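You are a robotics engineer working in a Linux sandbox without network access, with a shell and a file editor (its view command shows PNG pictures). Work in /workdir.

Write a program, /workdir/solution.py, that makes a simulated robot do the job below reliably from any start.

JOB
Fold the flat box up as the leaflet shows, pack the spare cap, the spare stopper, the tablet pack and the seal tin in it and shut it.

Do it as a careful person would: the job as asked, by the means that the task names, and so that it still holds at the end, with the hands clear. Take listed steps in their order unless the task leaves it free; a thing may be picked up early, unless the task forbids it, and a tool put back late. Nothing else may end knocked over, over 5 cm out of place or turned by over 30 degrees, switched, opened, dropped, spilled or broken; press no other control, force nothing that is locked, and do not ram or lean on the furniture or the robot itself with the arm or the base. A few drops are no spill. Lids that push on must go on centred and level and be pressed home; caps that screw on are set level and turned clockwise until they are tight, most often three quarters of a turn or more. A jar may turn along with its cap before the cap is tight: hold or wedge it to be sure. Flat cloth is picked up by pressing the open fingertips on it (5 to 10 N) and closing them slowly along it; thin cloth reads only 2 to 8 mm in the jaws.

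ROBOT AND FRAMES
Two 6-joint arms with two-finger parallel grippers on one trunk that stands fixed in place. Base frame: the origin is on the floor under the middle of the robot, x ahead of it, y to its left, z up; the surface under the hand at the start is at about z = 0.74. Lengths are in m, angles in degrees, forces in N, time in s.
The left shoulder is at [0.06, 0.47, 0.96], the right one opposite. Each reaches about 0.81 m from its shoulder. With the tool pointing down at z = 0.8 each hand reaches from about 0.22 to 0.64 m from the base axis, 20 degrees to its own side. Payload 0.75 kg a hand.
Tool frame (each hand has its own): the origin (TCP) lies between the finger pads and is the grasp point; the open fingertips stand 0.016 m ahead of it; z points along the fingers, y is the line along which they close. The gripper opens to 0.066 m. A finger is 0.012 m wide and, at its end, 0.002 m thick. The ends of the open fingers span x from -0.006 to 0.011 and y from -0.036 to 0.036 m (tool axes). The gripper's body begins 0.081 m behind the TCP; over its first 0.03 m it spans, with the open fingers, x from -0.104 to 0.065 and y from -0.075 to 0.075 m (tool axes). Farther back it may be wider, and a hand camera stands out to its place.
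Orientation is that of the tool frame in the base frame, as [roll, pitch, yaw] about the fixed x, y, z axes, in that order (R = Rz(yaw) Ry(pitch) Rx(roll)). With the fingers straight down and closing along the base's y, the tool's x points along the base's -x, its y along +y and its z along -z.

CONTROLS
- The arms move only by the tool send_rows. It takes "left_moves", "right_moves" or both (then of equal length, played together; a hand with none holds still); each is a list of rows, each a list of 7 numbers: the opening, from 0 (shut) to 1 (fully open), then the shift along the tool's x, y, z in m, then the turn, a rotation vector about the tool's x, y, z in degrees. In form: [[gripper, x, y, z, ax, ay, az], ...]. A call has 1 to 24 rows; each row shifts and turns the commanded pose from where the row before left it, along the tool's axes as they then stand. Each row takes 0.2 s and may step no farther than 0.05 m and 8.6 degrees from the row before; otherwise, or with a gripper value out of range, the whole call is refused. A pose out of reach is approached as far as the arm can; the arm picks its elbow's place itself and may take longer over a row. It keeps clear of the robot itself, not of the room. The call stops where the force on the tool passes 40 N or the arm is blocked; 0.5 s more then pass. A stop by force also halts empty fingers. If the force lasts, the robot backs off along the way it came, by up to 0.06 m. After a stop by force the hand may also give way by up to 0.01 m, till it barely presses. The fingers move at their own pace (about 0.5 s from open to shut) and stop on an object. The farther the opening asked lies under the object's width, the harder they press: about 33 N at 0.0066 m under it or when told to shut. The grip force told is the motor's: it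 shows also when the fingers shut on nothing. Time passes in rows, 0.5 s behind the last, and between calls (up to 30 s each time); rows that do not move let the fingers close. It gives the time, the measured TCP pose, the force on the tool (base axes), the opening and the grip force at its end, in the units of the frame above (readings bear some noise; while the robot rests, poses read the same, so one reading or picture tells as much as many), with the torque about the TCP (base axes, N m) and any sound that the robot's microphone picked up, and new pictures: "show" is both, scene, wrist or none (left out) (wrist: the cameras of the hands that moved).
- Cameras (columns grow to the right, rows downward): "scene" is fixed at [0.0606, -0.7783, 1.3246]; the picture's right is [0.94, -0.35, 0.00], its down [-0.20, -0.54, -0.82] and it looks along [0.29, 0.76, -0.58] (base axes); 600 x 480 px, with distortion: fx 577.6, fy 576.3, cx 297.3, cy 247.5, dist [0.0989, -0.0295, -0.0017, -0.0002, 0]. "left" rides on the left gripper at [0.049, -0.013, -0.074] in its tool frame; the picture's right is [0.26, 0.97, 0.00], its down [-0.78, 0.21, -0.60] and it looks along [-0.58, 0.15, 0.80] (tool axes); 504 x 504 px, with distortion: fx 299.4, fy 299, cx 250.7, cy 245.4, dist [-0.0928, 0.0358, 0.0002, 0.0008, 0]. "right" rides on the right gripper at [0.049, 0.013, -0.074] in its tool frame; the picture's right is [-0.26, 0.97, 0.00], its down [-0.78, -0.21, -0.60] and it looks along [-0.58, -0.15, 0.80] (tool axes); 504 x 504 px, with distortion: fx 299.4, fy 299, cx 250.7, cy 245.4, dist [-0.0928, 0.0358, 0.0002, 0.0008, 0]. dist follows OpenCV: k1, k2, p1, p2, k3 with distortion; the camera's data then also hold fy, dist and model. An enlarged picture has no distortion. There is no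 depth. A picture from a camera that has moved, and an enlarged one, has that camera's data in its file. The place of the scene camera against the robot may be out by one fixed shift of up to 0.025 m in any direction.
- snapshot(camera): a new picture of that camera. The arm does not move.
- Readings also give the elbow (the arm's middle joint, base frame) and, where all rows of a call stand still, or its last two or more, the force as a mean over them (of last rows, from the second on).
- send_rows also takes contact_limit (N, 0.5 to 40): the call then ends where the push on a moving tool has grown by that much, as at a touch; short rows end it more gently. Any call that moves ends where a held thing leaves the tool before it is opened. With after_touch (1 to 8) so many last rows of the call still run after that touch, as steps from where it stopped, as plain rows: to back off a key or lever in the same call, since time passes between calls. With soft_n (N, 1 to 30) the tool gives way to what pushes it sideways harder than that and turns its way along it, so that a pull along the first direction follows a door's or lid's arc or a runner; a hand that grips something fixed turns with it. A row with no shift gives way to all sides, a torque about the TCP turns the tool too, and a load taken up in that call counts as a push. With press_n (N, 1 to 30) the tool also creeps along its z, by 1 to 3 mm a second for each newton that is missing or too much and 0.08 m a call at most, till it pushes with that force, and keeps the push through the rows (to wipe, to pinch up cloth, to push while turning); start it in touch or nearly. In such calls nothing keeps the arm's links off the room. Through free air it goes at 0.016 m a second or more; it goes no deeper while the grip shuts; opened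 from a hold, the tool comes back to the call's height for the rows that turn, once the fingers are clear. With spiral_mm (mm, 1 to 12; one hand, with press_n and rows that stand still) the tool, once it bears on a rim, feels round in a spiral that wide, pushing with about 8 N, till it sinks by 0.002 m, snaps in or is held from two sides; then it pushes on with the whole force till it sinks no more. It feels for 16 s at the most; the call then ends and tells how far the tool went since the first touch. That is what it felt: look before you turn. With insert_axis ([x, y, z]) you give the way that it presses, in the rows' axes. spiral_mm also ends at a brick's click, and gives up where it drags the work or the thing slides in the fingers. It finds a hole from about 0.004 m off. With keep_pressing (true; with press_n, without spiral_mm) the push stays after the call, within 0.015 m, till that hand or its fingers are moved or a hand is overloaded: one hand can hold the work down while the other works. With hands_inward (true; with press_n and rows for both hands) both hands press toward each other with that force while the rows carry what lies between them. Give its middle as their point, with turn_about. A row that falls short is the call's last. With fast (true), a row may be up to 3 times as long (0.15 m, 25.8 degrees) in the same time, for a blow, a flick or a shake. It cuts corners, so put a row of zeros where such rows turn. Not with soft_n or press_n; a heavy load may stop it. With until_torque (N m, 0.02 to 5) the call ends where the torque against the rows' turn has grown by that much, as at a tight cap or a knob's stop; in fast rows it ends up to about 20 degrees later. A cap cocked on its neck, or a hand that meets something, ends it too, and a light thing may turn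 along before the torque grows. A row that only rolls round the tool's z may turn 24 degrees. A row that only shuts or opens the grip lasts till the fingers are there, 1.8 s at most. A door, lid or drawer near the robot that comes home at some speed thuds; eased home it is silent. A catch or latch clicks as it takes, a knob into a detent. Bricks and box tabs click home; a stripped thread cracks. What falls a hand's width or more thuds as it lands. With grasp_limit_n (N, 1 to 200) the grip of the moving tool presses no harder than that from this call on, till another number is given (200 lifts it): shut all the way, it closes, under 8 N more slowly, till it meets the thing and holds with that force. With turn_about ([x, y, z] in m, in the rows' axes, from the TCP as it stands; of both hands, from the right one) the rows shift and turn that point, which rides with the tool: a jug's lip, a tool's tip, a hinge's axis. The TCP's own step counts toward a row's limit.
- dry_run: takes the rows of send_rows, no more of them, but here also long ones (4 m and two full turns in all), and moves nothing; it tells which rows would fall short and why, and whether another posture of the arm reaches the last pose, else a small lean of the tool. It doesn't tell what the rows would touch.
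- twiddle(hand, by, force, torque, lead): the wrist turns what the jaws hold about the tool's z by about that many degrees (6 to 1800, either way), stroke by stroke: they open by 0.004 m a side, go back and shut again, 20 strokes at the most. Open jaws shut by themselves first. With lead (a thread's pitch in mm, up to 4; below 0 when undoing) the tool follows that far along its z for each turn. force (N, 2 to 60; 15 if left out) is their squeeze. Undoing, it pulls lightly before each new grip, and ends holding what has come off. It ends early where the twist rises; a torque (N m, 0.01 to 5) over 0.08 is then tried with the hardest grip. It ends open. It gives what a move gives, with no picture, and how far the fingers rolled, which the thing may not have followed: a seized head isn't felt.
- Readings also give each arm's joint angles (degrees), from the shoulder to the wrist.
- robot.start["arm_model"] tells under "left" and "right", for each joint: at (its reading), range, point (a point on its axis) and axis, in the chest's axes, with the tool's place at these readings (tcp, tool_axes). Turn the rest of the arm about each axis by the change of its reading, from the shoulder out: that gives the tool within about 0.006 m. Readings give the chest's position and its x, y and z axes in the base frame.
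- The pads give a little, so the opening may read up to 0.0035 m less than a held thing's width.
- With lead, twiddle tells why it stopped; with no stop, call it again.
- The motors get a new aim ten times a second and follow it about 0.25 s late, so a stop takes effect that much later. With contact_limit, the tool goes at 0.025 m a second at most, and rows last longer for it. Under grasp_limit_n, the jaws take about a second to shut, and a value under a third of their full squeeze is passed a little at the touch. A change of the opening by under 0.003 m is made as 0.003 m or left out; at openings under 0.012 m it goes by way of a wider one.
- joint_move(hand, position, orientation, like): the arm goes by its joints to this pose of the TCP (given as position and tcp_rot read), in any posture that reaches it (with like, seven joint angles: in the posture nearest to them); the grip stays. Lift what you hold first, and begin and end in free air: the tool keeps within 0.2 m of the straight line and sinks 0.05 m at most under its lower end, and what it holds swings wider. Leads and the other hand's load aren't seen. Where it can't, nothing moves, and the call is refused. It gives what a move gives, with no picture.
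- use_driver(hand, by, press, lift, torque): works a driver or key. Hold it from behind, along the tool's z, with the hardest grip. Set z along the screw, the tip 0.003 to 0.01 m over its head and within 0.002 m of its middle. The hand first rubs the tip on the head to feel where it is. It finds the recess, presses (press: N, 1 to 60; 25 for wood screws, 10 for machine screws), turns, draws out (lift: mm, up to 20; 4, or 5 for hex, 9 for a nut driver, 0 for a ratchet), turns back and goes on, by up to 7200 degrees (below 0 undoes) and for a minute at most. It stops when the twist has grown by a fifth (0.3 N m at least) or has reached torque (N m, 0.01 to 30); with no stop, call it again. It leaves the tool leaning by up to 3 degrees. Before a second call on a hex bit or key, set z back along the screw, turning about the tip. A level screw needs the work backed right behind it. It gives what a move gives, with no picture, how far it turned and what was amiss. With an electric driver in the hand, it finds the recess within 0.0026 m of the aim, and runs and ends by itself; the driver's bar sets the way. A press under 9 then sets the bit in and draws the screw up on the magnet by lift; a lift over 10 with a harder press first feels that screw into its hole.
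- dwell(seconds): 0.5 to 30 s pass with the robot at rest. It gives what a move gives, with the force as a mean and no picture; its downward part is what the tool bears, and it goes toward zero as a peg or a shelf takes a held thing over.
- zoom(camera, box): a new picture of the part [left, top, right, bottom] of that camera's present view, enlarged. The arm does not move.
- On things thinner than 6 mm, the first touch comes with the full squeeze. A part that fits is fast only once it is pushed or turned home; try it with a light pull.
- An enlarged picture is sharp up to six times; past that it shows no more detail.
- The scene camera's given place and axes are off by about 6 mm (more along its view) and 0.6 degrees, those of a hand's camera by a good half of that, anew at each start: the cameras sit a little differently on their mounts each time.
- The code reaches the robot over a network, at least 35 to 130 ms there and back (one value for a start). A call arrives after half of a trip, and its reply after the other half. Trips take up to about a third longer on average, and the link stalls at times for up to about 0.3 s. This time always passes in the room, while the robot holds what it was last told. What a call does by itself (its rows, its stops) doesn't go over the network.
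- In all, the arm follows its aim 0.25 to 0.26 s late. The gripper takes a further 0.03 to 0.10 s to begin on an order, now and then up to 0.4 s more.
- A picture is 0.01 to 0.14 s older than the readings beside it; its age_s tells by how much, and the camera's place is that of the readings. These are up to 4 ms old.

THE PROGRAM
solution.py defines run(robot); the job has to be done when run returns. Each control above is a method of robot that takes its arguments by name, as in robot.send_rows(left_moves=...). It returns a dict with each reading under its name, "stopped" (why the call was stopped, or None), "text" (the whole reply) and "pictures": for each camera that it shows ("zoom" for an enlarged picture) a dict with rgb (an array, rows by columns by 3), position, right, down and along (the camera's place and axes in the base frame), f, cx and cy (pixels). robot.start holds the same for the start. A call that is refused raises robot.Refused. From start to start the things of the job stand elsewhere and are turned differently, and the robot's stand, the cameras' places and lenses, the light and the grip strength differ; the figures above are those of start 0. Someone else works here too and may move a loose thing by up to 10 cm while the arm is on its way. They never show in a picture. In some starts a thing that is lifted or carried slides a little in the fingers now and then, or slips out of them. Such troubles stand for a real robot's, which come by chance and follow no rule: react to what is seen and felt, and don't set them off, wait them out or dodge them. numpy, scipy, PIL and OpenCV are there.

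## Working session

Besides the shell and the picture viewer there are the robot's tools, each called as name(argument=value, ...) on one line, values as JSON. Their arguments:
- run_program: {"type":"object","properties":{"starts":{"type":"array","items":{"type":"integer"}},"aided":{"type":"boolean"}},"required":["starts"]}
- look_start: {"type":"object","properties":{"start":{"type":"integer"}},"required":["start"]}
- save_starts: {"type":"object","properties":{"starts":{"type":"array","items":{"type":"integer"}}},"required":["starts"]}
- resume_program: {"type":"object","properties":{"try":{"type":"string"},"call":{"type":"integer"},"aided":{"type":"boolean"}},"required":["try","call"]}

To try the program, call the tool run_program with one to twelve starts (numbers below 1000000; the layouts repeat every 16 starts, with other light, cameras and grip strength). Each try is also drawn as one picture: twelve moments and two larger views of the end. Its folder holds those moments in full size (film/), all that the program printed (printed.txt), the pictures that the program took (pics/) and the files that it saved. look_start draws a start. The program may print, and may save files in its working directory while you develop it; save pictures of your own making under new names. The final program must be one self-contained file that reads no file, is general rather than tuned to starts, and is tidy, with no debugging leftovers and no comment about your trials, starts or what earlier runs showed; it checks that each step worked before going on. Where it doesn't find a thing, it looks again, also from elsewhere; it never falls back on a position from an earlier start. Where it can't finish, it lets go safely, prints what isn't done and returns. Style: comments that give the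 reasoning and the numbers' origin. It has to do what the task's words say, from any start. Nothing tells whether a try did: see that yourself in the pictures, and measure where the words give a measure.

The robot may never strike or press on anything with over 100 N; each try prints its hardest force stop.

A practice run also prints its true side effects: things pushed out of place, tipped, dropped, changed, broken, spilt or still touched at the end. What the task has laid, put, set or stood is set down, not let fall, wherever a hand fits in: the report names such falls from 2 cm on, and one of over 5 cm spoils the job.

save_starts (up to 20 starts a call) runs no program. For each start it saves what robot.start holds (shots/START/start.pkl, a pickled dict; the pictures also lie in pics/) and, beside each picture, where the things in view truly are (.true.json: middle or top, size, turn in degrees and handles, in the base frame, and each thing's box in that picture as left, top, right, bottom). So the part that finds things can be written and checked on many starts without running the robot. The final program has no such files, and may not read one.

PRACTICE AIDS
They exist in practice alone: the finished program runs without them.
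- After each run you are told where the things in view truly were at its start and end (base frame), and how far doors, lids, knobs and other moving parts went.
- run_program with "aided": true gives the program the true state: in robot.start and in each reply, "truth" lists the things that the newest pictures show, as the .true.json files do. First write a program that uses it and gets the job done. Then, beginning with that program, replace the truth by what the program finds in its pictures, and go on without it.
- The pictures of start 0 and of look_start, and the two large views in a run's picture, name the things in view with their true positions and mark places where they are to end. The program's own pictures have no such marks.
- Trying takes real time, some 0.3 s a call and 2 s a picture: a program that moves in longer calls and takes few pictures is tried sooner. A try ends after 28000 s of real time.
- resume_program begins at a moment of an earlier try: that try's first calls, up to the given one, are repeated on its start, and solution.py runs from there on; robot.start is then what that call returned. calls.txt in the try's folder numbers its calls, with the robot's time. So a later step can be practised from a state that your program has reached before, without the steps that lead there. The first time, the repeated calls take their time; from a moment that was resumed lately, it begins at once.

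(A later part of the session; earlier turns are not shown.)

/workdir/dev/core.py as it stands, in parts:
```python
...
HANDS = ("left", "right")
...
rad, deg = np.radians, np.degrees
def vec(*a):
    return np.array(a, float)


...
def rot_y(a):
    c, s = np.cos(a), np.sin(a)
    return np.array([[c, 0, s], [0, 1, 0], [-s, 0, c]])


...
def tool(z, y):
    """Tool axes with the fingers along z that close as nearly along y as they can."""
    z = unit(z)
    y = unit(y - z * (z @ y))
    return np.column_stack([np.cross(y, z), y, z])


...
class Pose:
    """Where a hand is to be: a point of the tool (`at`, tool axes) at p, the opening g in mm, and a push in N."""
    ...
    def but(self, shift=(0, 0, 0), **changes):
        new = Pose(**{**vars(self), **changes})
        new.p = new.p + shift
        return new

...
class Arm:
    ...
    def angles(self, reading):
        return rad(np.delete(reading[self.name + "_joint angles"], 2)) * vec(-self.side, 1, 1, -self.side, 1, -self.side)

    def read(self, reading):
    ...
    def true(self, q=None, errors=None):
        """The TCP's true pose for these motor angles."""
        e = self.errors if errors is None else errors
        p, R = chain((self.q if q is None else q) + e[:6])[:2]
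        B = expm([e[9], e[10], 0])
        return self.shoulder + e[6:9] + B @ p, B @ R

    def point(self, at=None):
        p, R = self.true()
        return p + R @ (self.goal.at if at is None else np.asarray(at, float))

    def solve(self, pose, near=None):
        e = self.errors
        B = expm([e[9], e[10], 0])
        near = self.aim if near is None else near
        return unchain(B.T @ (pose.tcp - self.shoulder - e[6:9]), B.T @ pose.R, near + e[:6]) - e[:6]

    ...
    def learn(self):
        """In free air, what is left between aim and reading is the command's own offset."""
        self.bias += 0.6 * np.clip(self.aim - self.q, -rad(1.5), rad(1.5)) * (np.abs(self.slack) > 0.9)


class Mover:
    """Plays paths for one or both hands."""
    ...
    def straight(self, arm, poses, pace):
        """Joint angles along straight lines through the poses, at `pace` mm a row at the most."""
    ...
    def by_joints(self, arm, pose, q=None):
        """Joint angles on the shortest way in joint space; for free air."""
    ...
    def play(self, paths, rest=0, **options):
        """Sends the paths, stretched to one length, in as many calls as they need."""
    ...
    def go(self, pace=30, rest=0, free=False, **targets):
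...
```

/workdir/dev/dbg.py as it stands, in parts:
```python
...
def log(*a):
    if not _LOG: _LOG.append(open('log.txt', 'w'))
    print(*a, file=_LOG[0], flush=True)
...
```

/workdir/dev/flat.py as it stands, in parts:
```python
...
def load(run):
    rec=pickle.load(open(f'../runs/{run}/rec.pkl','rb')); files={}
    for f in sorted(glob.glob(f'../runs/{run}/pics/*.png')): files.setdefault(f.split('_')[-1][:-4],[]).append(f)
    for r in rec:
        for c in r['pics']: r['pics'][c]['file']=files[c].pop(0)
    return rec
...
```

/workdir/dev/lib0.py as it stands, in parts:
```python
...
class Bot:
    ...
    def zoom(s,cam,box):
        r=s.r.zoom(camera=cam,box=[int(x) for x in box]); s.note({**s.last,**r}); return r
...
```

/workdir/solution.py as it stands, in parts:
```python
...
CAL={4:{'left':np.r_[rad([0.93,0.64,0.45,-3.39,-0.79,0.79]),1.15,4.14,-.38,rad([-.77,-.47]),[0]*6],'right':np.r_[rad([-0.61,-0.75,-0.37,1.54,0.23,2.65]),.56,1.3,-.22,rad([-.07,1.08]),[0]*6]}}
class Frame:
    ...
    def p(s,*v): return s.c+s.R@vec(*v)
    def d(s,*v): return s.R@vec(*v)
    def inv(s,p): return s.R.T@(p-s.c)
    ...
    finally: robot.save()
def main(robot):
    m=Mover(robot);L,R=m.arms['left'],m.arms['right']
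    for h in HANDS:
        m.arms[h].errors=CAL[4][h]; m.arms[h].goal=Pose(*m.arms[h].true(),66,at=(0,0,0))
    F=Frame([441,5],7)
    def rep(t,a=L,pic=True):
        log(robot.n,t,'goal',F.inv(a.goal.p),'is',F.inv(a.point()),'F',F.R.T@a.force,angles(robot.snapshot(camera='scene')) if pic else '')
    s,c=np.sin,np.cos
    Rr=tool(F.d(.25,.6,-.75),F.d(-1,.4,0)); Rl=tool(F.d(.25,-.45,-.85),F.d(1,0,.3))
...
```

View /workdir/runs/009_start4/film.png

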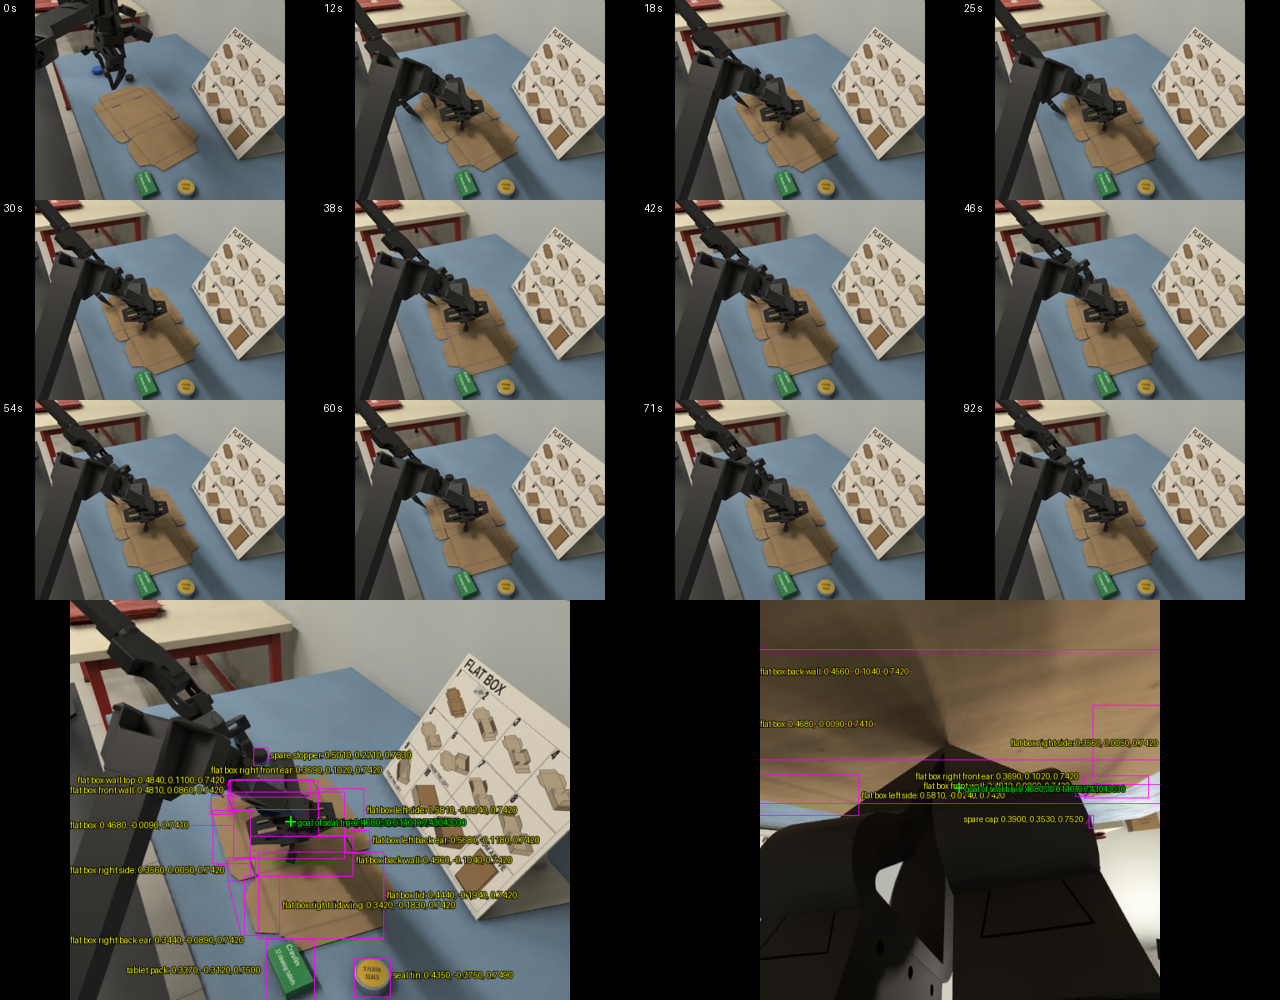

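```bash
cd /workdir; cat dev/mont.py; python3 dev/mont.py /tmp/m.png 3 480 runs/002_start13/pics/00[1-6]_zoom.png; cat runs/009_start4/printed.txt; cat runs/009_start4/calls.txt | head; python3 - <<'E'
import pickle
s=pickle.load(open('shots/4/start.pkl','rb'))
print(s.keys()); print(s['text'][:3000])
E
```

```text
import sys,cv2,numpy as np
# usage: mont.py out cols height files...
out,cols,h=sys.argv[1],int(sys.argv[2]),int(sys.argv[3])
ims=[]
for f in sys.argv[4:]:
    im=cv2.imread(f); im=cv2.resize(im,(int(im.shape[1]*h/im.shape[0]),h),interpolation=cv2.INTER_AREA if h<im.shape[0] else cv2.INTER_CUBIC)
    cv2.putText(im,f.split('/')[-1][:-4],(3,14),0,.5,(0,255,255),1); ims.append(im)
rows=[np.hstack(ims[i:i+cols]) for i in range(0,len(ims),cols)]
W=max(r.shape[1] for r in rows)
cv2.imwrite(out,np.vstack([np.pad(r,((0,0),(0,W-r.shape[1]),(0,0))) for r in rows]))
1 3.7 s send_rows
2 4.7 s send_rows
3 6.0 s send_rows
4 7.8 s send_rows
5 7.9 s snapshot
6 9.5 s send_rows
7 10.6 s send_rows
8 11.7 s send_rows
9 11.8 s snapshot
10 13.4 s send_rows
dict_keys(['stopped', 'text', 'clock', 'left_position', 'left_tcp_rot', 'left_contact_force', 'left_wrist_torque', 'left_width', 'left_finger_force', 'left_joint angles', 'left_elbow', 'right_position', 'right_tcp_rot', 'right_contact_force', 'right_wrist_torque', 'right_width', 'right_finger_force', 'right_joint angles', 'right_elbow', 'chest position', 'chest axes', 'pictures', 'arm_model'])
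clock: 0.0
left_position: [0.3949, 0.13, 0.9709]
left_tcp_rot: [179.4, -0.8, 179.8]
left_contact_force: [0.6, 0.6, -0.1]
left_wrist_torque: [-0.06, -0.01, -0.01]
left_width: 0.066
left_finger_force: 0.0
left_joint angles: [45.4, 25.5, 0.0, 71.1, 0.1, 84.4, 45.1]
left_elbow: [0.189, 0.34, 1.205]
right_position: [0.3283, -0.1287, 1.0064]
right_tcp_rot: [-179.3, -0.5, -179.8]
right_contact_force: [0.6, -0.4, 0.0]
right_wrist_torque: [-0.02, -0.01, 0.0]
right_width: 0.066
right_finger_force: 0.0
right_joint angles: [51.8, 15.7, 0.0, 79.4, -0.1, 85.8, 51.6]
right_elbow: [0.1459, -0.3612, 1.2331]
chest position: [0.0001, -0.0001, 0.96]
chest axes: [[1.0, 0.0, 0.0], [0.0, 1.0, 0.0], [0.0, 0.0, 1.0]]
```

View /tmp/m.png

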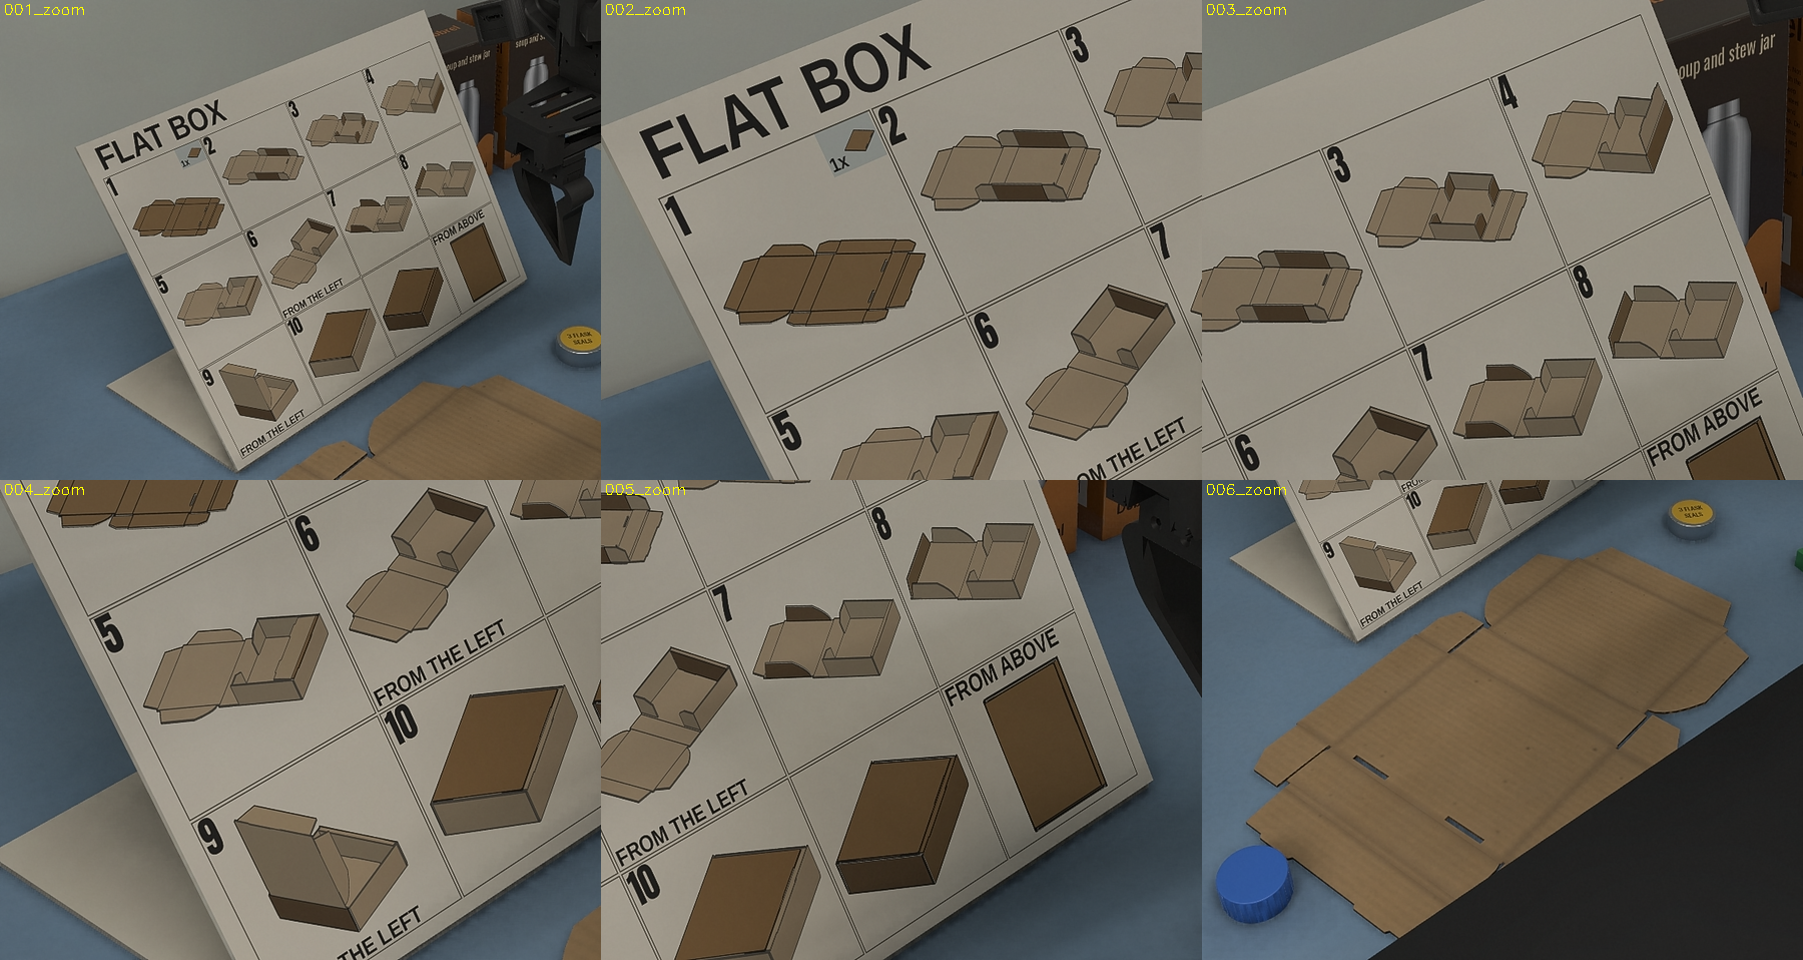

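```bash
cd /workdir/dev; python3 - <<'E'
s=open('exp.py').read()
head=s[:s.index('def main')]
open('exphead.py','w').write(head+'''
def setup(robot):
    m=Mover(robot)
    for h in HANDS:
        m.arms[h].errors=CAL[4][h]; m.arms[h].goal=Pose(*m.arms[h].true(),66,at=(0,0,0))
    return m,m.arms['left'],m.arms['right']
''')
E
cat > exp.py <<'E'
def main(robot):
    m,L,R=setup(robot)
    F=Frame([441,5],7)
    def rep(t,a=L,pic=True):
        w=a.width/2; Rt=F.R.T@a.true()[1]
        log(robot.n,t,'A',F.inv(a.point((0,w,16))),'B',F.inv(a.point((0,-w,16))),'w %.1f f %.1f'%(a.width,m.reading[a.name+'_finger_force']),'tilt %.1f'%deg(np.arcsin(-Rt[2,1])),'F',F.R.T@a.force,angles(robot.snapshot(camera='scene')) if pic else '')
    def P(u,z,tilt,g,w=None,push=0,lead=1):
        Rl=F.R@rot_y(rad(tilt))@tool(vec(0,0,-1),vec(1,0,0))
        return Pose(F.p(u,20,z),Rl,g,(0,(w or g)/2,16),(0,0,-push),lead)
    m.go(right=R.goal.but((0,-120,0)),left=P(-83,80,-4,58),free=True)
    m.go(left=P(-83,20,-4,58),free=True);rep('above',pic=0)
    m.go(left=P(-83,3,-4,58),pace=5);rep('touch',pic=0)
    m.go(left=P(-83,3,-4,58,push=15,lead=0),pace=5,show='wrist');rep('press')
    m.go(left=P(-83,3,-4,51,push=15,lead=0),pace=5);rep('near')
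    m.go(left=P(-83,3,-4,0,50,push=15,lead=0),pace=50,grasp_limit_n=10,show='wrist');rep('grip')
    for a in (2,8,16,26,38):
        m.go(left=P(-83,3,a,0,50,push=15,lead=0),pace=2,show='wrist');rep(a)
    m.go(left=P(-83,3,38,62,50,push=10,lead=0),pace=50);rep('open')
    m.go(left=P(-83,70,38,62,50),pace=20);rep('off')
    robot.dwell(seconds=20);rep('later')
E
cat core.py dbg.py exphead.py exp.py > ../solution.py
```

```text
(no output)
```

run_program(starts=[4], aided=true)

```text
start 4: the program crashed; ended at 21 s after 17 calls; force stops 0; side effects: sp box is still touched; picture: runs/010_start4/film.png
truly, at the start (base frame, m): flat box middle [0.441, 0.005, 0.741], turned -173.0 degrees; spare cap middle [0.39, 0.353, 0.752], turned 129.0 degrees; flat box inside top [0.442, 0.003, 0.743], turned -173.0 degrees; spare stopper middle [0.501, 0.221, 0.753], turned 144.0 degrees; tablet pack middle [0.339, -0.312, 0.75], turned -94.0 degrees; seal tin middle [0.435, -0.375, 0.749], turned -31.0 degrees; flat box wall top middle [0.426, 0.125, 0.741], turned to -0.0 degrees (shut 90.0, open 0.0); flat box inner wall middle [0.423, 0.149, 0.741], turned to 0.0 degrees (shut 90.0, open 0.0); flat box front wall middle [0.429, 0.1, 0.741], turned to -0.0 degrees (shut 90.0, open 0.0); flat box right front ear middle [0.317, 0.088, 0.741], turned to -0.0 degrees (shut 90.0, open 0.0); flat box right back ear middle [0.341, -0.103, 0.741], turned to 0.0 degrees (shut 90.0, open 0.0); flat box left front ear middle [0.541, 0.116, 0.741], turned to -0.0 degrees (shut 90.0, open 0.0); flat box right side middle [0.329, -0.009, 0.741], turned to 0.0 degrees (shut 90.0, open 0.0); flat box right lid wing middle [0.363, -0.195, 0.741], turned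 to 0.0 degrees (shut 90.0, open 0.0); flat box back wall middle [0.453, -0.09, 0.741], turned to -0.0 degrees (shut 90.0, open 0.0); flat box left side middle [0.554, 0.019, 0.741], turned to 0.0 degrees (shut 90.0, open 0.0)
truly, at the end (base frame, m): flat box middle [0.427, 0.007, 0.741], turned -172.0 degrees; spare cap middle [0.39, 0.353, 0.752], turned 129.0 degrees; tablet pack middle [0.339, -0.312, 0.75], turned -94.0 degrees; seal tin middle [0.435, -0.375, 0.749], turned -31.0 degrees; flat box right side middle [0.314, -0.009, 0.742], turned to 0.9 degrees (shut 90.0, open 0.0); flat box right front ear middle [0.301, 0.088, 0.742], turned to 0.0 degrees (shut 90.0, open 0.0); flat box front wall middle [0.413, 0.102, 0.742], turned to 0.1 degrees (shut 90.0, open 0.0); flat box right back ear middle [0.328, -0.103, 0.742], turned to 0.0 degrees (shut 90.0, open 0.0); flat box wall top middle [0.41, 0.126, 0.742], turned to -0.0 degrees (shut 90.0, open 0.0); flat box back wall middle [0.44, -0.088, 0.742], turned to 0.0 degrees (shut 90.0, open 0.0); flat box inner wall middle [0.406, 0.151, 0.742], turned to -0.0 degrees (shut 90.0, open 0.0); flat box left side middle [0.539, 0.023, 0.742], turned to 0.0 degrees (shut 90.0, open 0.0); flat box left front ear middle [0.525, 0.12, 0.742], turned to 0.0 degrees (shut 90.0, open 0.0); flat box right lid wing middle [0.351, -0.195, 0.742], turned to 0.0 degrees (shut 90.0, open 0.0); flat box lid middle [0.453, -0.177, 0.742], turned to -0.0 degrees (shut 90.0, open 0.0); flat box left back ear middle [0.552, -0.071, 0.742], turned to 0.0 degrees (shut 90.0, open 0.0)
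truly, parts that move: flat box wall top turns from 90 (shut) to 0 (open) degrees: -0 at the start, -0 to -0 on the way, -0 at the end; flat box inner wall turns from 90 (shut) to 0 (open) degrees: 0 at the start, 0 to 0 on the way, -0 at the end; flat box front wall turns from 90 (shut) to 0 (open) degrees: -0 at the start, -0 to 0.1 on the way, 0.1 at the end; flat box right front ear turns from 90 (shut) to 0 (open) degrees: -0 at the start, -0 to -0 on the way, 0 at the end; flat box right back ear turns from 90 (shut) to 0 (open) degrees: 0 at the start, 0 to 0 on the way, 0 at the end; flat box left front ear turns from 90 (shut) to 0 (open) degrees: -0 at the start, -0 to -0 on the way, 0 at the end; flat box right side turns from 90 (shut) to 0 (open) degrees: 0 at the start, 0 to 0.9 on the way, 0.9 at the end; flat box right lid wing turns from 90 (shut) to 0 (open) degrees: 0 at the start, 0 to 0 on the way, 0 at the end
Traceback (most recent call last):
  File "solution.py", line 303, in run
    try: main(robot)
         ~~~~^^^^^^^
  File "solution.py", line 327, in main
    m.go(left=P(-83,3,a,0,50,push=15,lead=0),pace=2,show='wrist');rep(a)
    ~~~~^^^^^^^^^^^^^^^^^^^^^^^^^^^^^^^^^^^^^^^^^^^^^^^^^^^^^^^^^
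  File "solution.py", line 263, in go
    paths = {h: self.straight(self.arms[h], t if isinstance(t, list) else [t], pace) for h, t in targets.items()}
                ~~~~~~~~~~~~~^^^^^^^^^^^^^^^^^^^^^^^^^^^^^^^^^^^^^^^^^^^^^^^^^^^^^^^
  File "solution.py", line 216, in straight
    raise Trouble(f"the {arm.name} arm does not reach {step.p.round()}")
<run_path>.Trouble: the left arm does not reach [356.  15. 743.]
```

```bash
cd /workdir; cat $(ls -d runs/* | tail -1)/log.txt
```

```text
2 above A [-82.8  19.2  20.5] B [-139.7   19.1   16.3] w 57.0 f 0.0 tilt -4.2 F [ 1.  -2.5  3.5] 
3 touch A [-84.5  22.5   3.6] B [-141.4   22.6   -0.2] w 57.0 f 0.2 tilt -3.8 F [-2.2  7.2  7.7] 
4 press A [-86.2  21.8   2.6] B [-143.6   20.4    0.9] w 57.5 f 1.1 tilt -1.7 F [ 0.   4.1 18.3]   box [0.441, 0.005, 0.742] -173.0 tilt 0
6 near A [-87.3  22.1   2.8] B [-139.    20.7    1.4] w 51.7 f 0.2 tilt -1.6 F [-1.6  9.6 17. ]   box [0.44, 0.005, 0.742] -173.0 tilt 0
8 grip A [-88.1  21.7   2.5] B [-134.6   20.3    1.2] w 46.5 f 8.9 tilt -1.6 F [ 2.  -1.  18.4]   box [0.44, 0.005, 0.742] -173.0 tilt 0
10 2 A [-90.6  22.1   2.9] B [-120.9   21.4    4.7] w 30.4 f 1.8 tilt 3.4 F [-0.3  7.3 13.9] rs=1  box [0.437, 0.005, 0.742] -172.0 tilt 0
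12 8 A [-98.1  24.    2.9] B [-107.2   23.9    4.2] w 9.2 f 1.1 tilt 8.2 F [-1.1  7.4 11.1] rs=1  box [0.431, 0.006, 0.742] -172.0 tilt 0
14 16 A [-102.5   24.9    2.7] B [-102.5   24.9    2.7] w 0.0 f 22.2 tilt 14.7 F [-4.5  7.8  9. ] rs=1  box [0.427, 0.007, 0.741] -172.0 tilt 0
16 26 A [-102.9   25.3    2.7] B [-102.9   25.3    2.7] w 0.0 f 22.2 tilt 22.9 F [-8.   9.6  8.4] rs=1  box [0.427, 0.007, 0.741] -172.0 tilt 0
```

```bash
cd /workdir/dev
cat > exp.py <<'E'
def main(robot):
    m,L,R=setup(robot)
    F=Frame([441,5],7)
    def rep(t,a=L,pic=True):
        log(robot.n,t,'goal',F.inv(a.goal.p),'is',F.inv(a.point()),'F',F.R.T@a.force,'hold',F.inv(R.point()),angles(robot.snapshot(camera='scene')) if pic else '')
    s,c=np.sin,np.cos
    Rr=tool(F.d(.2,.45,-.85),F.d(-.9,.4,0))
    hold=lambda z,push=(0,0,0),lead=1:Pose(F.p(-10,-30,z),Rr,50,(0,0,16),F.d(*push),lead)
    e=rad(35)
    for sg in(1,-1):
        Rl=tool(F.d(0,-c(e),-s(e)),F.d(0,0,sg)); A=(0,-33*sg,16)
        log(sg,deg(L.solve(Pose(F.p(-10,172,5),Rl,66,A))),Rl[:,0])
    sg=min((1,-1),key=lambda sg:np.abs(L.solve(Pose(F.p(-10,172,5),tool(F.d(0,-c(e),-s(e)),F.d(0,0,sg)),66,(0,-33*sg,16)))-L.q).sum())
    Rl=tool(F.d(0,-c(e),-s(e)),F.d(0,0,sg)); A=(0,-33*sg,16)
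    lp=lambda v,z,push=(0,0,0),lead=1:Pose(F.p(-10,v,z),Rl,66,A,F.d(*push),lead)
    m.play({'left':m.by_joints(L,lp(175,90)),'right':m.straight(R,[hold(80)],30)});L.learn();R.learn()
    m.go(right=hold(20),left=lp(173,25),free=True)
    m.go(right=hold(5),pace=5)
    m.go(right=hold(5,(0,0,-24),0),pace=5);rep('hold',R)
    m.go(left=lp(173,0),pace=5);rep('down',pic=0)
    m.go(left=lp(173,0,(0,0,-3),0),pace=5,show='wrist');rep('press',pic=0)
    box=[100,130,190,220] if sg>0 else [290,170,380,260]
    robot.zoom(camera='left',box=box)
    m.go(left=lp(165,0,(0,0,-3),0),pace=3);rep('slide',pic=0)
    for f in(3,6,9,12,16,20):
        m.go(left=lp(165,0,(0,-f,-3),0),right=hold(5,(0,max(f-5,0),-24),0),pace=3);rep(f)
        robot.zoom(camera='left',box=box)
    robot.snapshot(camera='left')
E
cat core.py dbg.py exphead.py exp.py > ../solution.py
```

```text
(no output)
```

run_program(starts=[4], aided=true)

```text
start 4: the program ran to its end; ended at 22 s after 29 calls; force stops 0; side effects: sp box is still touched; sp box inner is still touched; picture: runs/011_start4/film.png
truly, at the start (base frame, m): flat box middle [0.441, 0.005, 0.741], turned -173.0 degrees; spare cap middle [0.39, 0.353, 0.752], turned 129.0 degrees; flat box inside top [0.442, 0.003, 0.743], turned -173.0 degrees; spare stopper middle [0.501, 0.221, 0.753], turned 144.0 degrees; tablet pack middle [0.339, -0.312, 0.75], turned -94.0 degrees; seal tin middle [0.435, -0.375, 0.749], turned -31.0 degrees; flat box wall top middle [0.426, 0.125, 0.741], turned to -0.0 degrees (shut 90.0, open 0.0); flat box inner wall middle [0.423, 0.149, 0.741], turned to 0.0 degrees (shut 90.0, open 0.0); flat box front wall middle [0.429, 0.1, 0.741], turned to -0.0 degrees (shut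 90.0, open 0.0); flat box right front ear middle [0.317, 0.088, 0.741], turned to -0.0 degrees (shut 90.0, open 0.0); flat box right back ear middle [0.341, -0.103, 0.741], turned to 0.0 degrees (shut 90.0, open 0.0); flat box left front ear middle [0.541, 0.116, 0.741], turned to -0.0 degrees (shut 90.0, open 0.0); flat box right side middle [0.329, -0.009, 0.741], turned to 0.0 degrees (shut 90.0, open 0.0); flat box right lid wing middle [0.363, -0.195, 0.741], turned to 0.0 degrees (shut 90.0, open 0.0); flat box back wall middle [0.453, -0.09, 0.741], turned to -0.0 degrees (shut 90.0, open 0.0); flat box left side middle [0.554, 0.019, 0.741], turned to 0.0 degrees (shut 90.0, open 0.0)
truly, at the end (base frame, m): flat box middle [0.441, -0.009, 0.741], turned -174.0 degrees; flat box inside top [0.441, -0.011, 0.743], turned -174.0 degrees; spare stopper middle [0.501, 0.221, 0.753], turned 144.0 degrees; tablet pack middle [0.339, -0.312, 0.75], turned -94.0 degrees; seal tin middle [0.435, -0.375, 0.749], turned -31.0 degrees; flat box inner wall middle [0.427, 0.134, 0.748], turned to 7.6 degrees (shut 90.0, open 0.0); flat box wall top middle [0.429, 0.111, 0.742], turned to 7.3 degrees (shut 90.0, open 0.0); flat box front wall middle [0.431, 0.086, 0.741], turned to 0.0 degrees (shut 90.0, open 0.0); flat box back wall middle [0.451, -0.104, 0.742], turned to 0.0 degrees (shut 90.0, open 0.0); flat box right side middle [0.329, -0.021, 0.742], turned to 0.1 degrees (shut 90.0, open 0.0); flat box right back ear middle [0.339, -0.115, 0.742], turned to 0.1 degrees (shut 90.0, open 0.0); flat box right front ear middle [0.319, 0.077, 0.742], turned to 0.1 degrees (shut 90.0, open 0.0); flat box left side middle [0.554, 0.002, 0.742], turned to 0.1 degrees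 (shut 90.0, open 0.0); flat box left front ear middle [0.544, 0.1, 0.742], turned to 0.0 degrees (shut 90.0, open 0.0); flat box left back ear middle [0.563, -0.092, 0.742], turned to 0.1 degrees (shut 90.0, open 0.0); flat box lid middle [0.46, -0.194, 0.742], turned to -0.0 degrees (shut 90.0, open 0.0)
truly, parts that move: flat box wall top turns from 90 (shut) to 0 (open) degrees: -0 at the start, -0 to 7.3 on the way, 7.3 at the end; flat box inner wall turns from 90 (shut) to 0 (open) degrees: 0 at the start, 0 to 7.6 on the way, 7.6 at the end; flat box front wall turns from 90 (shut) to 0 (open) degrees: -0 at the start, -0 to 0.3 on the way, 0 at the end; flat box right front ear turns from 90 (shut) to 0 (open) degrees: -0 at the start, -0 to 0.1 on the way, 0.1 at the end; flat box right back ear turns from 90 (shut) to 0 (open) degrees: 0 at the start, 0 to 0.1 on the way, 0.1 at the end; flat box left front ear turns from 90 (shut) to 0 (open) degrees: -0 at the start, -0 to -0 on the way, 0 at the end; flat box right side turns from 90 (shut) to 0 (open) degrees: 0 at the start, 0 to 0.1 on the way, 0.1 at the end; flat box right lid wing turns from 90 (shut) to 0 (open) degrees: 0 at the start, 0 to 0 on the way, 0 at the end
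```

```bash
cd /workdir; D=$(ls -d runs/* | tail -1); cat $D/log.txt; python3 dev/mont.py /tmp/m.png 5 330 $(ls $D/pics/*left.png | tail -2) $D/pics/*zoom.png
```

```text
1 [ -24.3   36.7  116.7  -95.9   46.1 -122.8] [1.  0.1 0. ]
-1 [-24.3  36.7 116.7 -95.9  46.1  57.2] [-1.  -0.1  0. ]
5 hold goal [-10. -30.   5.] is [ -9.7 -31.9   6. ] F [ 6.   6.5 25.9] hold [ -9.7 -31.9   6. ]   box [0.441, 0.005, 0.741] -173.0 tilt 0
7 down goal [-10. 173.   0.] is [ -7.6 172.9   0.5] F [-6.3  4.6  8. ] hold [-10.  -32.2   6. ] 
8 press goal [-10. 173.   0.] is [ -7.4 172.6   0.4] F [ 2.3 -1.   2.2] hold [-10.  -32.2   6.1] 
10 slide goal [-10. 165.   0.] is [ -7.3 172.9   0.1] F [-7.1 10.3 10.1] hold [-10.1 -32.3   6. ] 
11 3 goal [-10. 165.   0.] is [-12.2 162.9   1.3] F [-4.8  5.3  4.3] hold [-10.1 -32.6   6.1]   box [0.441, 0.004, 0.741] -173.0 tilt 0
14 6 goal [-10. 165.   0.] is [-10.8 162.2   1.9] F [-2.9  9.2  4. ] hold [-10.2 -32.8   6.1]   box [0.441, 0.004, 0.741] -173.0 tilt 0
17 9 goal [-10. 165.   0.] is [-10.  161.7   3. ] F [-3.9 13.5  3.9] hold [-10.4 -33.2   5.9] iw=1 wt=1  box [0.441, 0.003, 0.741] -173.0 tilt 0
20 12 goal [-10. 165.   0.] is [ -7.  159.9   4.9] F [-0.9 18.1  2.4] hold [ -9.9 -34.2   5.6] iw=2 wt=2  box [0.442, 0.002, 0.741] -174.0 tilt 0
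23 16 goal [-10. 165.   0.] is [ -4.9 158.    7.8] F [-5.8 23.7  5.1] hold [-10.3 -33.4   5.7] iw=4 wt=4  box [0.442, 0.0, 0.741] -174.0 tilt 0
26 20 goal [-10. 165.   0.] is [ -5.6 151.6  11.5] F [-2.4 24.8  4.2] hold [-16.6 -22.6   6.5] iw=7 wt=6  box [0.442, -0.007, 0.741] -174.0 tilt 0
```

View /tmp/m.png

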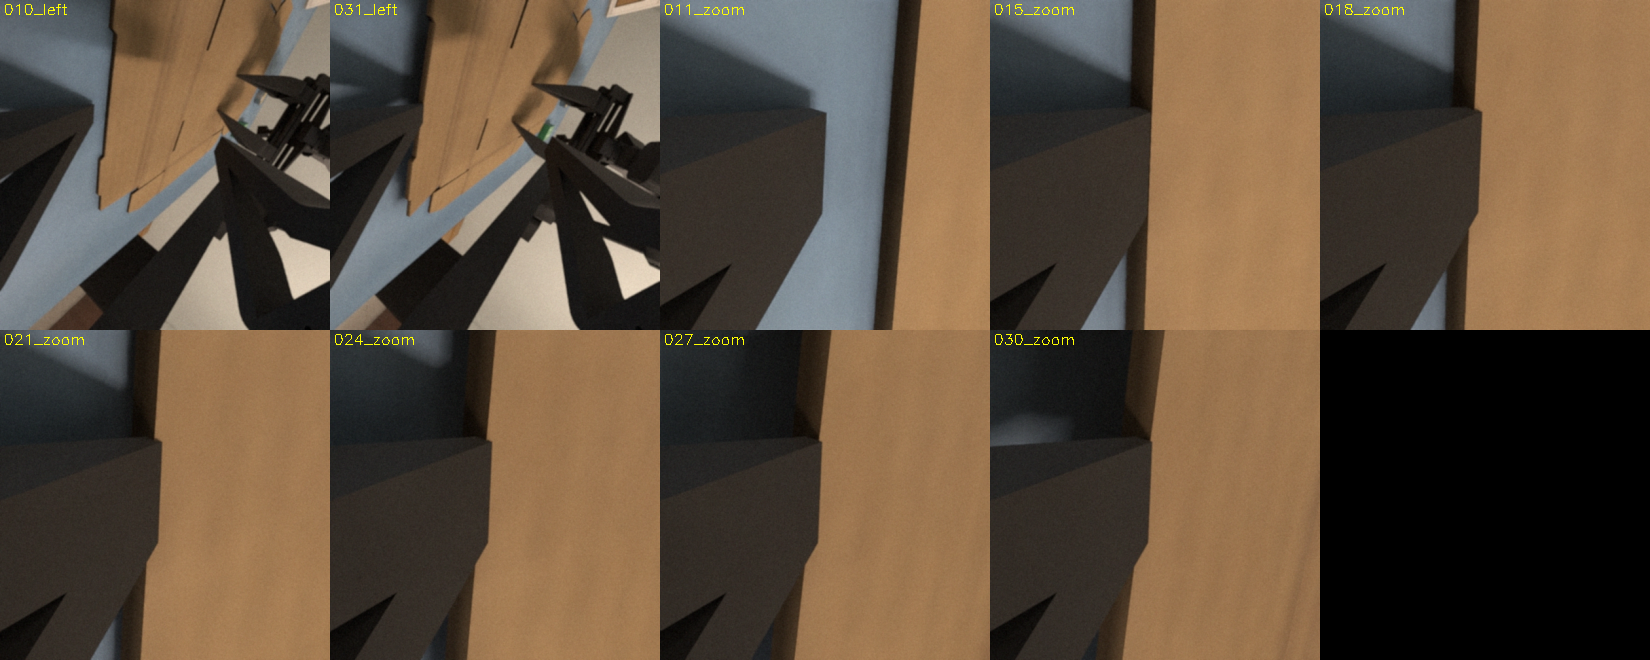

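```bash
cd /workdir; ls runs/010_start4/pics/*left.png; python3 - <<'E'
import cv2,glob,numpy as np
fs=sorted(glob.glob('runs/010_start4/pics/*left.png'))[1:4]
o=[cv2.resize((255*(cv2.imread(f)[120:280,110:370]/255.)**.7).astype('u1'),None,fx=2.4,fy=2.4,interpolation=cv2.INTER_CUBIC) for f in fs]
a=np.hstack(o)
z=[cv2.resize((255*(cv2.imread(f'runs/011_start4/pics/{n}_zoom.png')/255.)**.6).astype('u1'),(624,624)) for n in('011','015','027')]
cv2.imwrite('/tmp/m.png',np.vstack([a,np.hstack(z)[100:500]]))
E
```

```text
runs/010_start4/pics/000_left.png
runs/010_start4/pics/005_left.png
runs/010_start4/pics/009_left.png
runs/010_start4/pics/012_left.png
runs/010_start4/pics/014_left.png
runs/010_start4/pics/016_left.png
runs/010_start4/pics/018_left.png
```

View /tmp/m.png

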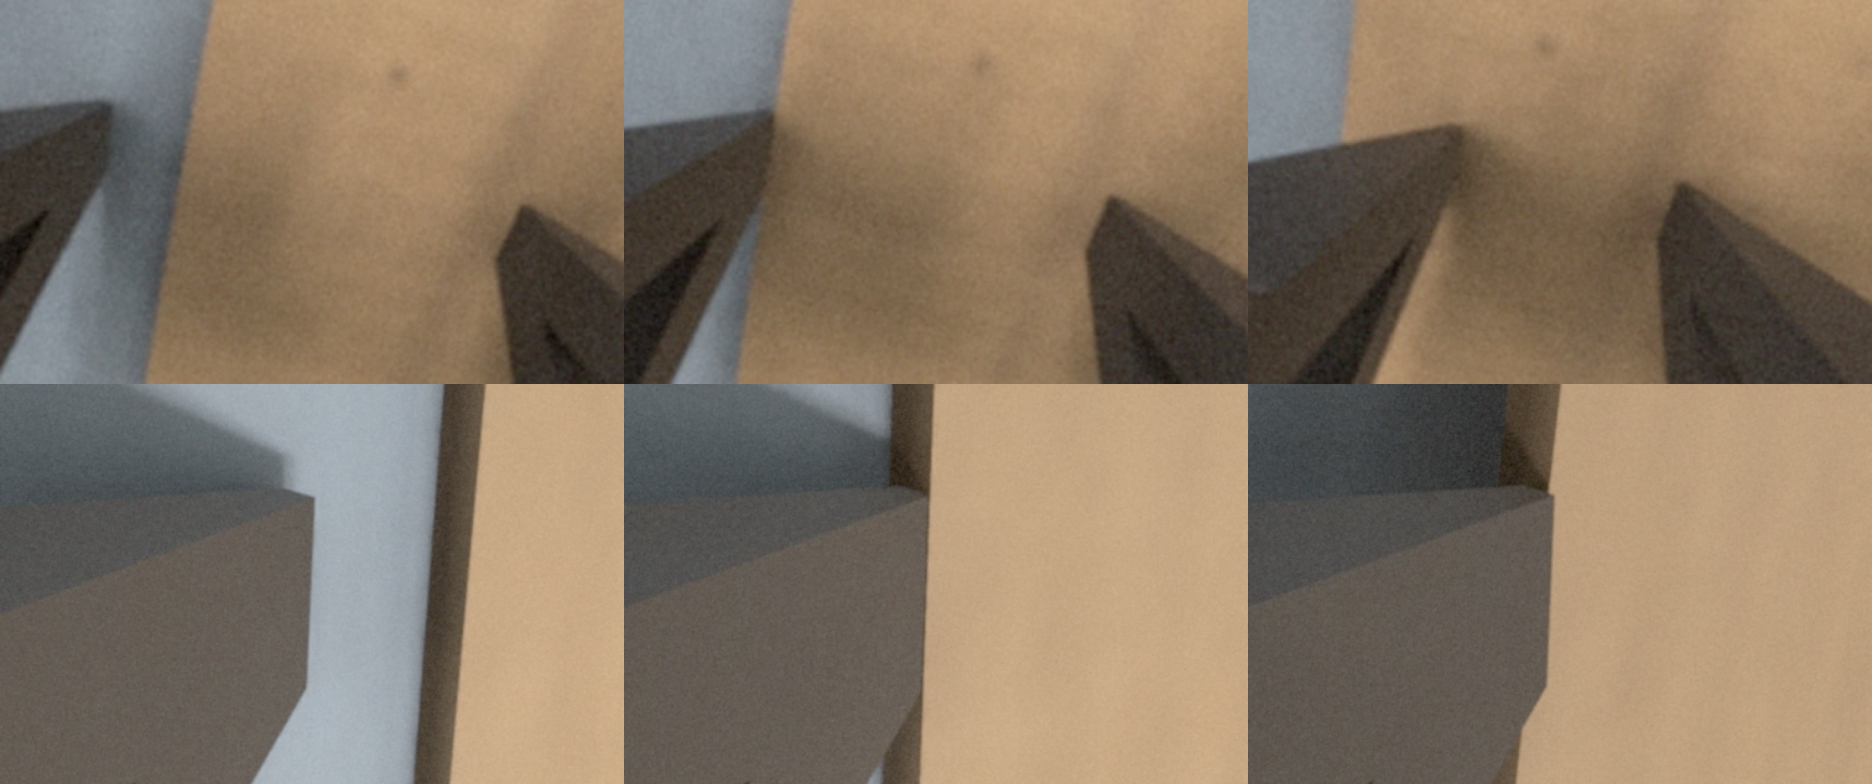

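```bash
cd /workdir/dev
cat > exp.py <<'E'
def main(robot):
    m,L,R=setup(robot)
    F=Frame([441,5],7)
    def rep(t,a=L,pic=True):
        w=a.width/2; Rt=F.R.T@a.true()[1]
        log(robot.n,t,'A',F.inv(a.point((0,w,16))),'B',F.inv(a.point((0,-w,16))),'w %.1f f %.1f'%(a.width,m.reading[a.name+'_finger_force']),'tilt %.1f'%deg(np.arcsin(-Rt[2,1])),'F',F.R.T@a.force,angles(robot.snapshot(camera='scene')) if pic else '')
    def P(u,z,tilt,g,w=None,push=0,lead=1,share=0):
        Rl=F.R@rot_y(rad(tilt))@tool(vec(0,-.3,-1),vec(1,0,0)); w=w or g
        return Pose(F.p(u,40,z)-Rl[:,1]*w*share,Rl,g,(0,w/2-w*share,16),(0,0,-push),lead)
    m.go(right=R.goal.but((0,-120,0)),left=P(-81,80,-4,58),free=True)
    m.go(left=P(-81,20,-4,58),free=True);rep('above',pic=0)
    m.go(left=P(-81,4,-4,58),pace=5);rep('touch',pic=0)
    m.go(left=P(-81,4,-4,58,push=20,lead=0,share=.4),pace=5,show='wrist');rep('press')
    m.go(left=P(-81,4,-4,0,52,push=20,lead=0,share=.4),pace=50,grasp_limit_n=12,show='wrist');rep('grip')
    for a in (-4,2,8,16,26,38):
        m.go(left=P(-81,4,a,0,52,push=20,lead=0),pace=2,show='wrist');rep(a)
    m.go(left=P(-81,4,38,62,52,push=10,lead=0),pace=50);rep('open')
    m.go(left=P(-81,70,38,62,52),pace=20);rep('off')
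    robot.dwell(seconds=20);rep('later')
E
cat core.py dbg.py exphead.py exp.py > ../solution.py
```

```text
(no output)
```

run_program(starts=[4], aided=true)

```text
start 4: the program ran to its end; ended at 43 s after 25 calls; force stops 0; side effects: none; picture: runs/012_start4/film.png
truly, at the start (base frame, m): flat box middle [0.441, 0.005, 0.741], turned -173.0 degrees; spare cap middle [0.39, 0.353, 0.752], turned 129.0 degrees; flat box inside top [0.442, 0.003, 0.743], turned -173.0 degrees; spare stopper middle [0.501, 0.221, 0.753], turned 144.0 degrees; tablet pack middle [0.339, -0.312, 0.75], turned -94.0 degrees; seal tin middle [0.435, -0.375, 0.749], turned -31.0 degrees; flat box wall top middle [0.426, 0.125, 0.741], turned to -0.0 degrees (shut 90.0, open 0.0); flat box inner wall middle [0.423, 0.149, 0.741], turned to 0.0 degrees (shut 90.0, open 0.0); flat box front wall middle [0.429, 0.1, 0.741], turned to -0.0 degrees (shut 90.0, open 0.0); flat box right front ear middle [0.317, 0.088, 0.741], turned to -0.0 degrees (shut 90.0, open 0.0); flat box right back ear middle [0.341, -0.103, 0.741], turned to 0.0 degrees (shut 90.0, open 0.0); flat box left front ear middle [0.541, 0.116, 0.741], turned to -0.0 degrees (shut 90.0, open 0.0); flat box right side middle [0.329, -0.009, 0.741], turned to 0.0 degrees (shut 90.0, open 0.0); flat box right lid wing middle [0.363, -0.195, 0.741], turned to 0.0 degrees (shut 90.0, open 0.0); flat box back wall middle [0.453, -0.09, 0.741], turned to -0.0 degrees (shut 90.0, open 0.0); flat box left side middle [0.554, 0.019, 0.741], turned to 0.0 degrees (shut 90.0, open 0.0)
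truly, at the end (base frame, m): flat box middle [0.445, 0.006, 0.742], turned -172.0 degrees; spare cap middle [0.39, 0.353, 0.752], turned 129.0 degrees; flat box inside top [0.446, 0.004, 0.743], turned -172.0 degrees; tablet pack middle [0.339, -0.312, 0.75], turned -94.0 degrees; seal tin middle [0.435, -0.375, 0.749], turned -31.0 degrees; flat box right side middle [0.333, -0.009, 0.742], turned to 0.1 degrees (shut 90.0, open 0.0); flat box right front ear middle [0.32, 0.088, 0.742], turned to 0.0 degrees (shut 90.0, open 0.0); flat box front wall middle [0.432, 0.101, 0.742], turned to 0.1 degrees (shut 90.0, open 0.0); flat box wall top middle [0.429, 0.126, 0.742], turned to -0.0 degrees (shut 90.0, open 0.0); flat box inner wall middle [0.426, 0.15, 0.742], turned to -0.0 degrees (shut 90.0, open 0.0); flat box right back ear middle [0.346, -0.103, 0.742], turned to 0.0 degrees (shut 90.0, open 0.0); flat box back wall middle [0.458, -0.089, 0.742], turned to -0.0 degrees (shut 90.0, open 0.0); flat box left side middle [0.557, 0.021, 0.742], turned to 0.0 degrees (shut 90.0, open 0.0); flat box left front ear middle [0.544, 0.118, 0.742], turned to 0.0 degrees (shut 90.0, open 0.0); flat box right lid wing middle [0.368, -0.195, 0.742], turned to 0.0 degrees (shut 90.0, open 0.0); flat box lid middle [0.47, -0.178, 0.742], turned to -0.0 degrees (shut 90.0, open 0.0)
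truly, parts that move: flat box wall top turns from 90 (shut) to 0 (open) degrees: -0 at the start, -0 to -0 on the way, -0 at the end; flat box inner wall turns from 90 (shut) to 0 (open) degrees: 0 at the start, 0 to 0 on the way, -0 at the end; flat box front wall turns from 90 (shut) to 0 (open) degrees: -0 at the start, -0 to 0.1 on the way, 0.1 at the end; flat box right front ear turns from 90 (shut) to 0 (open) degrees: -0 at the start, -0 to -0 on the way, 0 at the end; flat box right back ear turns from 90 (shut) to 0 (open) degrees: 0 at the start, 0 to 0 on the way, 0 at the end; flat box left front ear turns from 90 (shut) to 0 (open) degrees: -0 at the start, -0 to -0 on the way, 0 at the end; flat box right side turns from 90 (shut) to 0 (open) degrees: 0 at the start, 0 to 12.2 on the way, 0.1 at the end; flat box right lid wing turns from 90 (shut) to 0 (open) degrees: 0 at the start, 0 to 0 on the way, 0 at the end
```

```bash
cd /workdir; cat $(ls -d runs/* | tail -1)/log.txt
```

```text
2 above A [-80.7  40.9  18.4] B [-137.6   40.8   14.2] w 57.0 f 0.0 tilt -4.2 F [ 0.8 -2.3  3.6] 
3 touch A [-83.3  42.5   6. ] B [-140.7   43.4    2.3] w 57.5 f 1.1 tilt -3.7 F [-5.8 14.6 16.2] 
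4 press A [-83.8  44.1   5.1] B [-140.5   43.4    2.3] w 56.8 f 0.0 tilt -2.8 F [ 0.2 -1.  21.3]   box [0.441, 0.005, 0.742] -173.0 tilt 0
6 grip A [-92.7  43.3   4.9] B [-139.6   43.4    2.5] w 46.9 f 9.4 tilt -2.9 F [-3.3  3.7 23.8]   box [0.436, 0.005, 0.742] -172.0 tilt 0
8 -4 A [-92.7  43.3   4.8] B [-139.6   43.5    2.9] w 46.9 f 9.5 tilt -2.4 F [-4.5  7.2 27.3] rs=1  box [0.436, 0.005, 0.742] -172.0 tilt 0
10 2 A [-92.7  43.2   5. ] B [-139.3   43.5    7.5] w 46.7 f 11.2 tilt 3.1 F [-4.9  6.2 22.3] rs=7  box [0.436, 0.005, 0.742] -172.0 tilt 0
12 8 A [-92.6  43.2   4.8] B [-138.8   43.9   11.2] w 46.7 f 10.2 tilt 7.8 F [-6.4  6.6 22.1] rs=12  box [0.435, 0.004, 0.741] -172.0 tilt 0
14 16 A [-95.2  46.3   4.8] B [-117.5   47.5   10.3] w 23.0 f 0.1 tilt 13.8 F [-2.8  0.  17.7]   box [0.433, 0.006, 0.742] -172.0 tilt 0
16 26 A [-101.2   52.6    4.4] B [-101.2   52.6    4.4] w 0.0 f 16.9 tilt 21.6 F [-3.3  0.3 17. ]   box [0.427, 0.012, 0.742] -172.0 tilt 0
18 38 A [-101.   53.    4.] B [-101.   53.    4.] w 0.0 f 17.0 tilt 31.0 F [-6.6 -1.  19.8]   box [0.427, 0.012, 0.742] -172.0 tilt 0
20 open A [-85.4  44.5   4.7] B [-133.4   45.2   38.9] w 58.9 f 0.0 tilt 35.5 F [-7.3  5.1 21.5]   box [0.443, 0.005, 0.741] -172.0 tilt 0
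22 off A [-76.1  42.5  65.2] B [-125.    42.6  103.1] w 61.9 f 0.0 tilt 37.7 F [-0.6  0.2 -6.2]   box [0.445, 0.006, 0.742] -172.0 tilt 0
24 later A [-76.1  42.5  65.2] B [-125.    42.6  103.1] w 61.9 f 0.0 tilt 37.7 F [-0.6  0.2 -6.2]   box [0.445, 0.006, 0.742] -172.0 tilt 0
```

```bash
cd /workdir/dev
python3 - <<'E'
s=open('exp.py').read()
s=s.replace('-81,','-77,').replace(',58',',61').replace('push=20','push=30').replace('share=.4','share=.3').replace('grasp_limit_n=12','grasp_limit_n=20').replace(',52,',',55,').replace('(-4,2,8,16,26,38)','(2,8,14,20,28,38,46)').replace('38,62','46,66').replace('46,66,52','46,66,55')
open('exp.py','w').write(s)
E
cat core.py dbg.py exphead.py exp.py > ../solution.py
```

```text
(no output)
```

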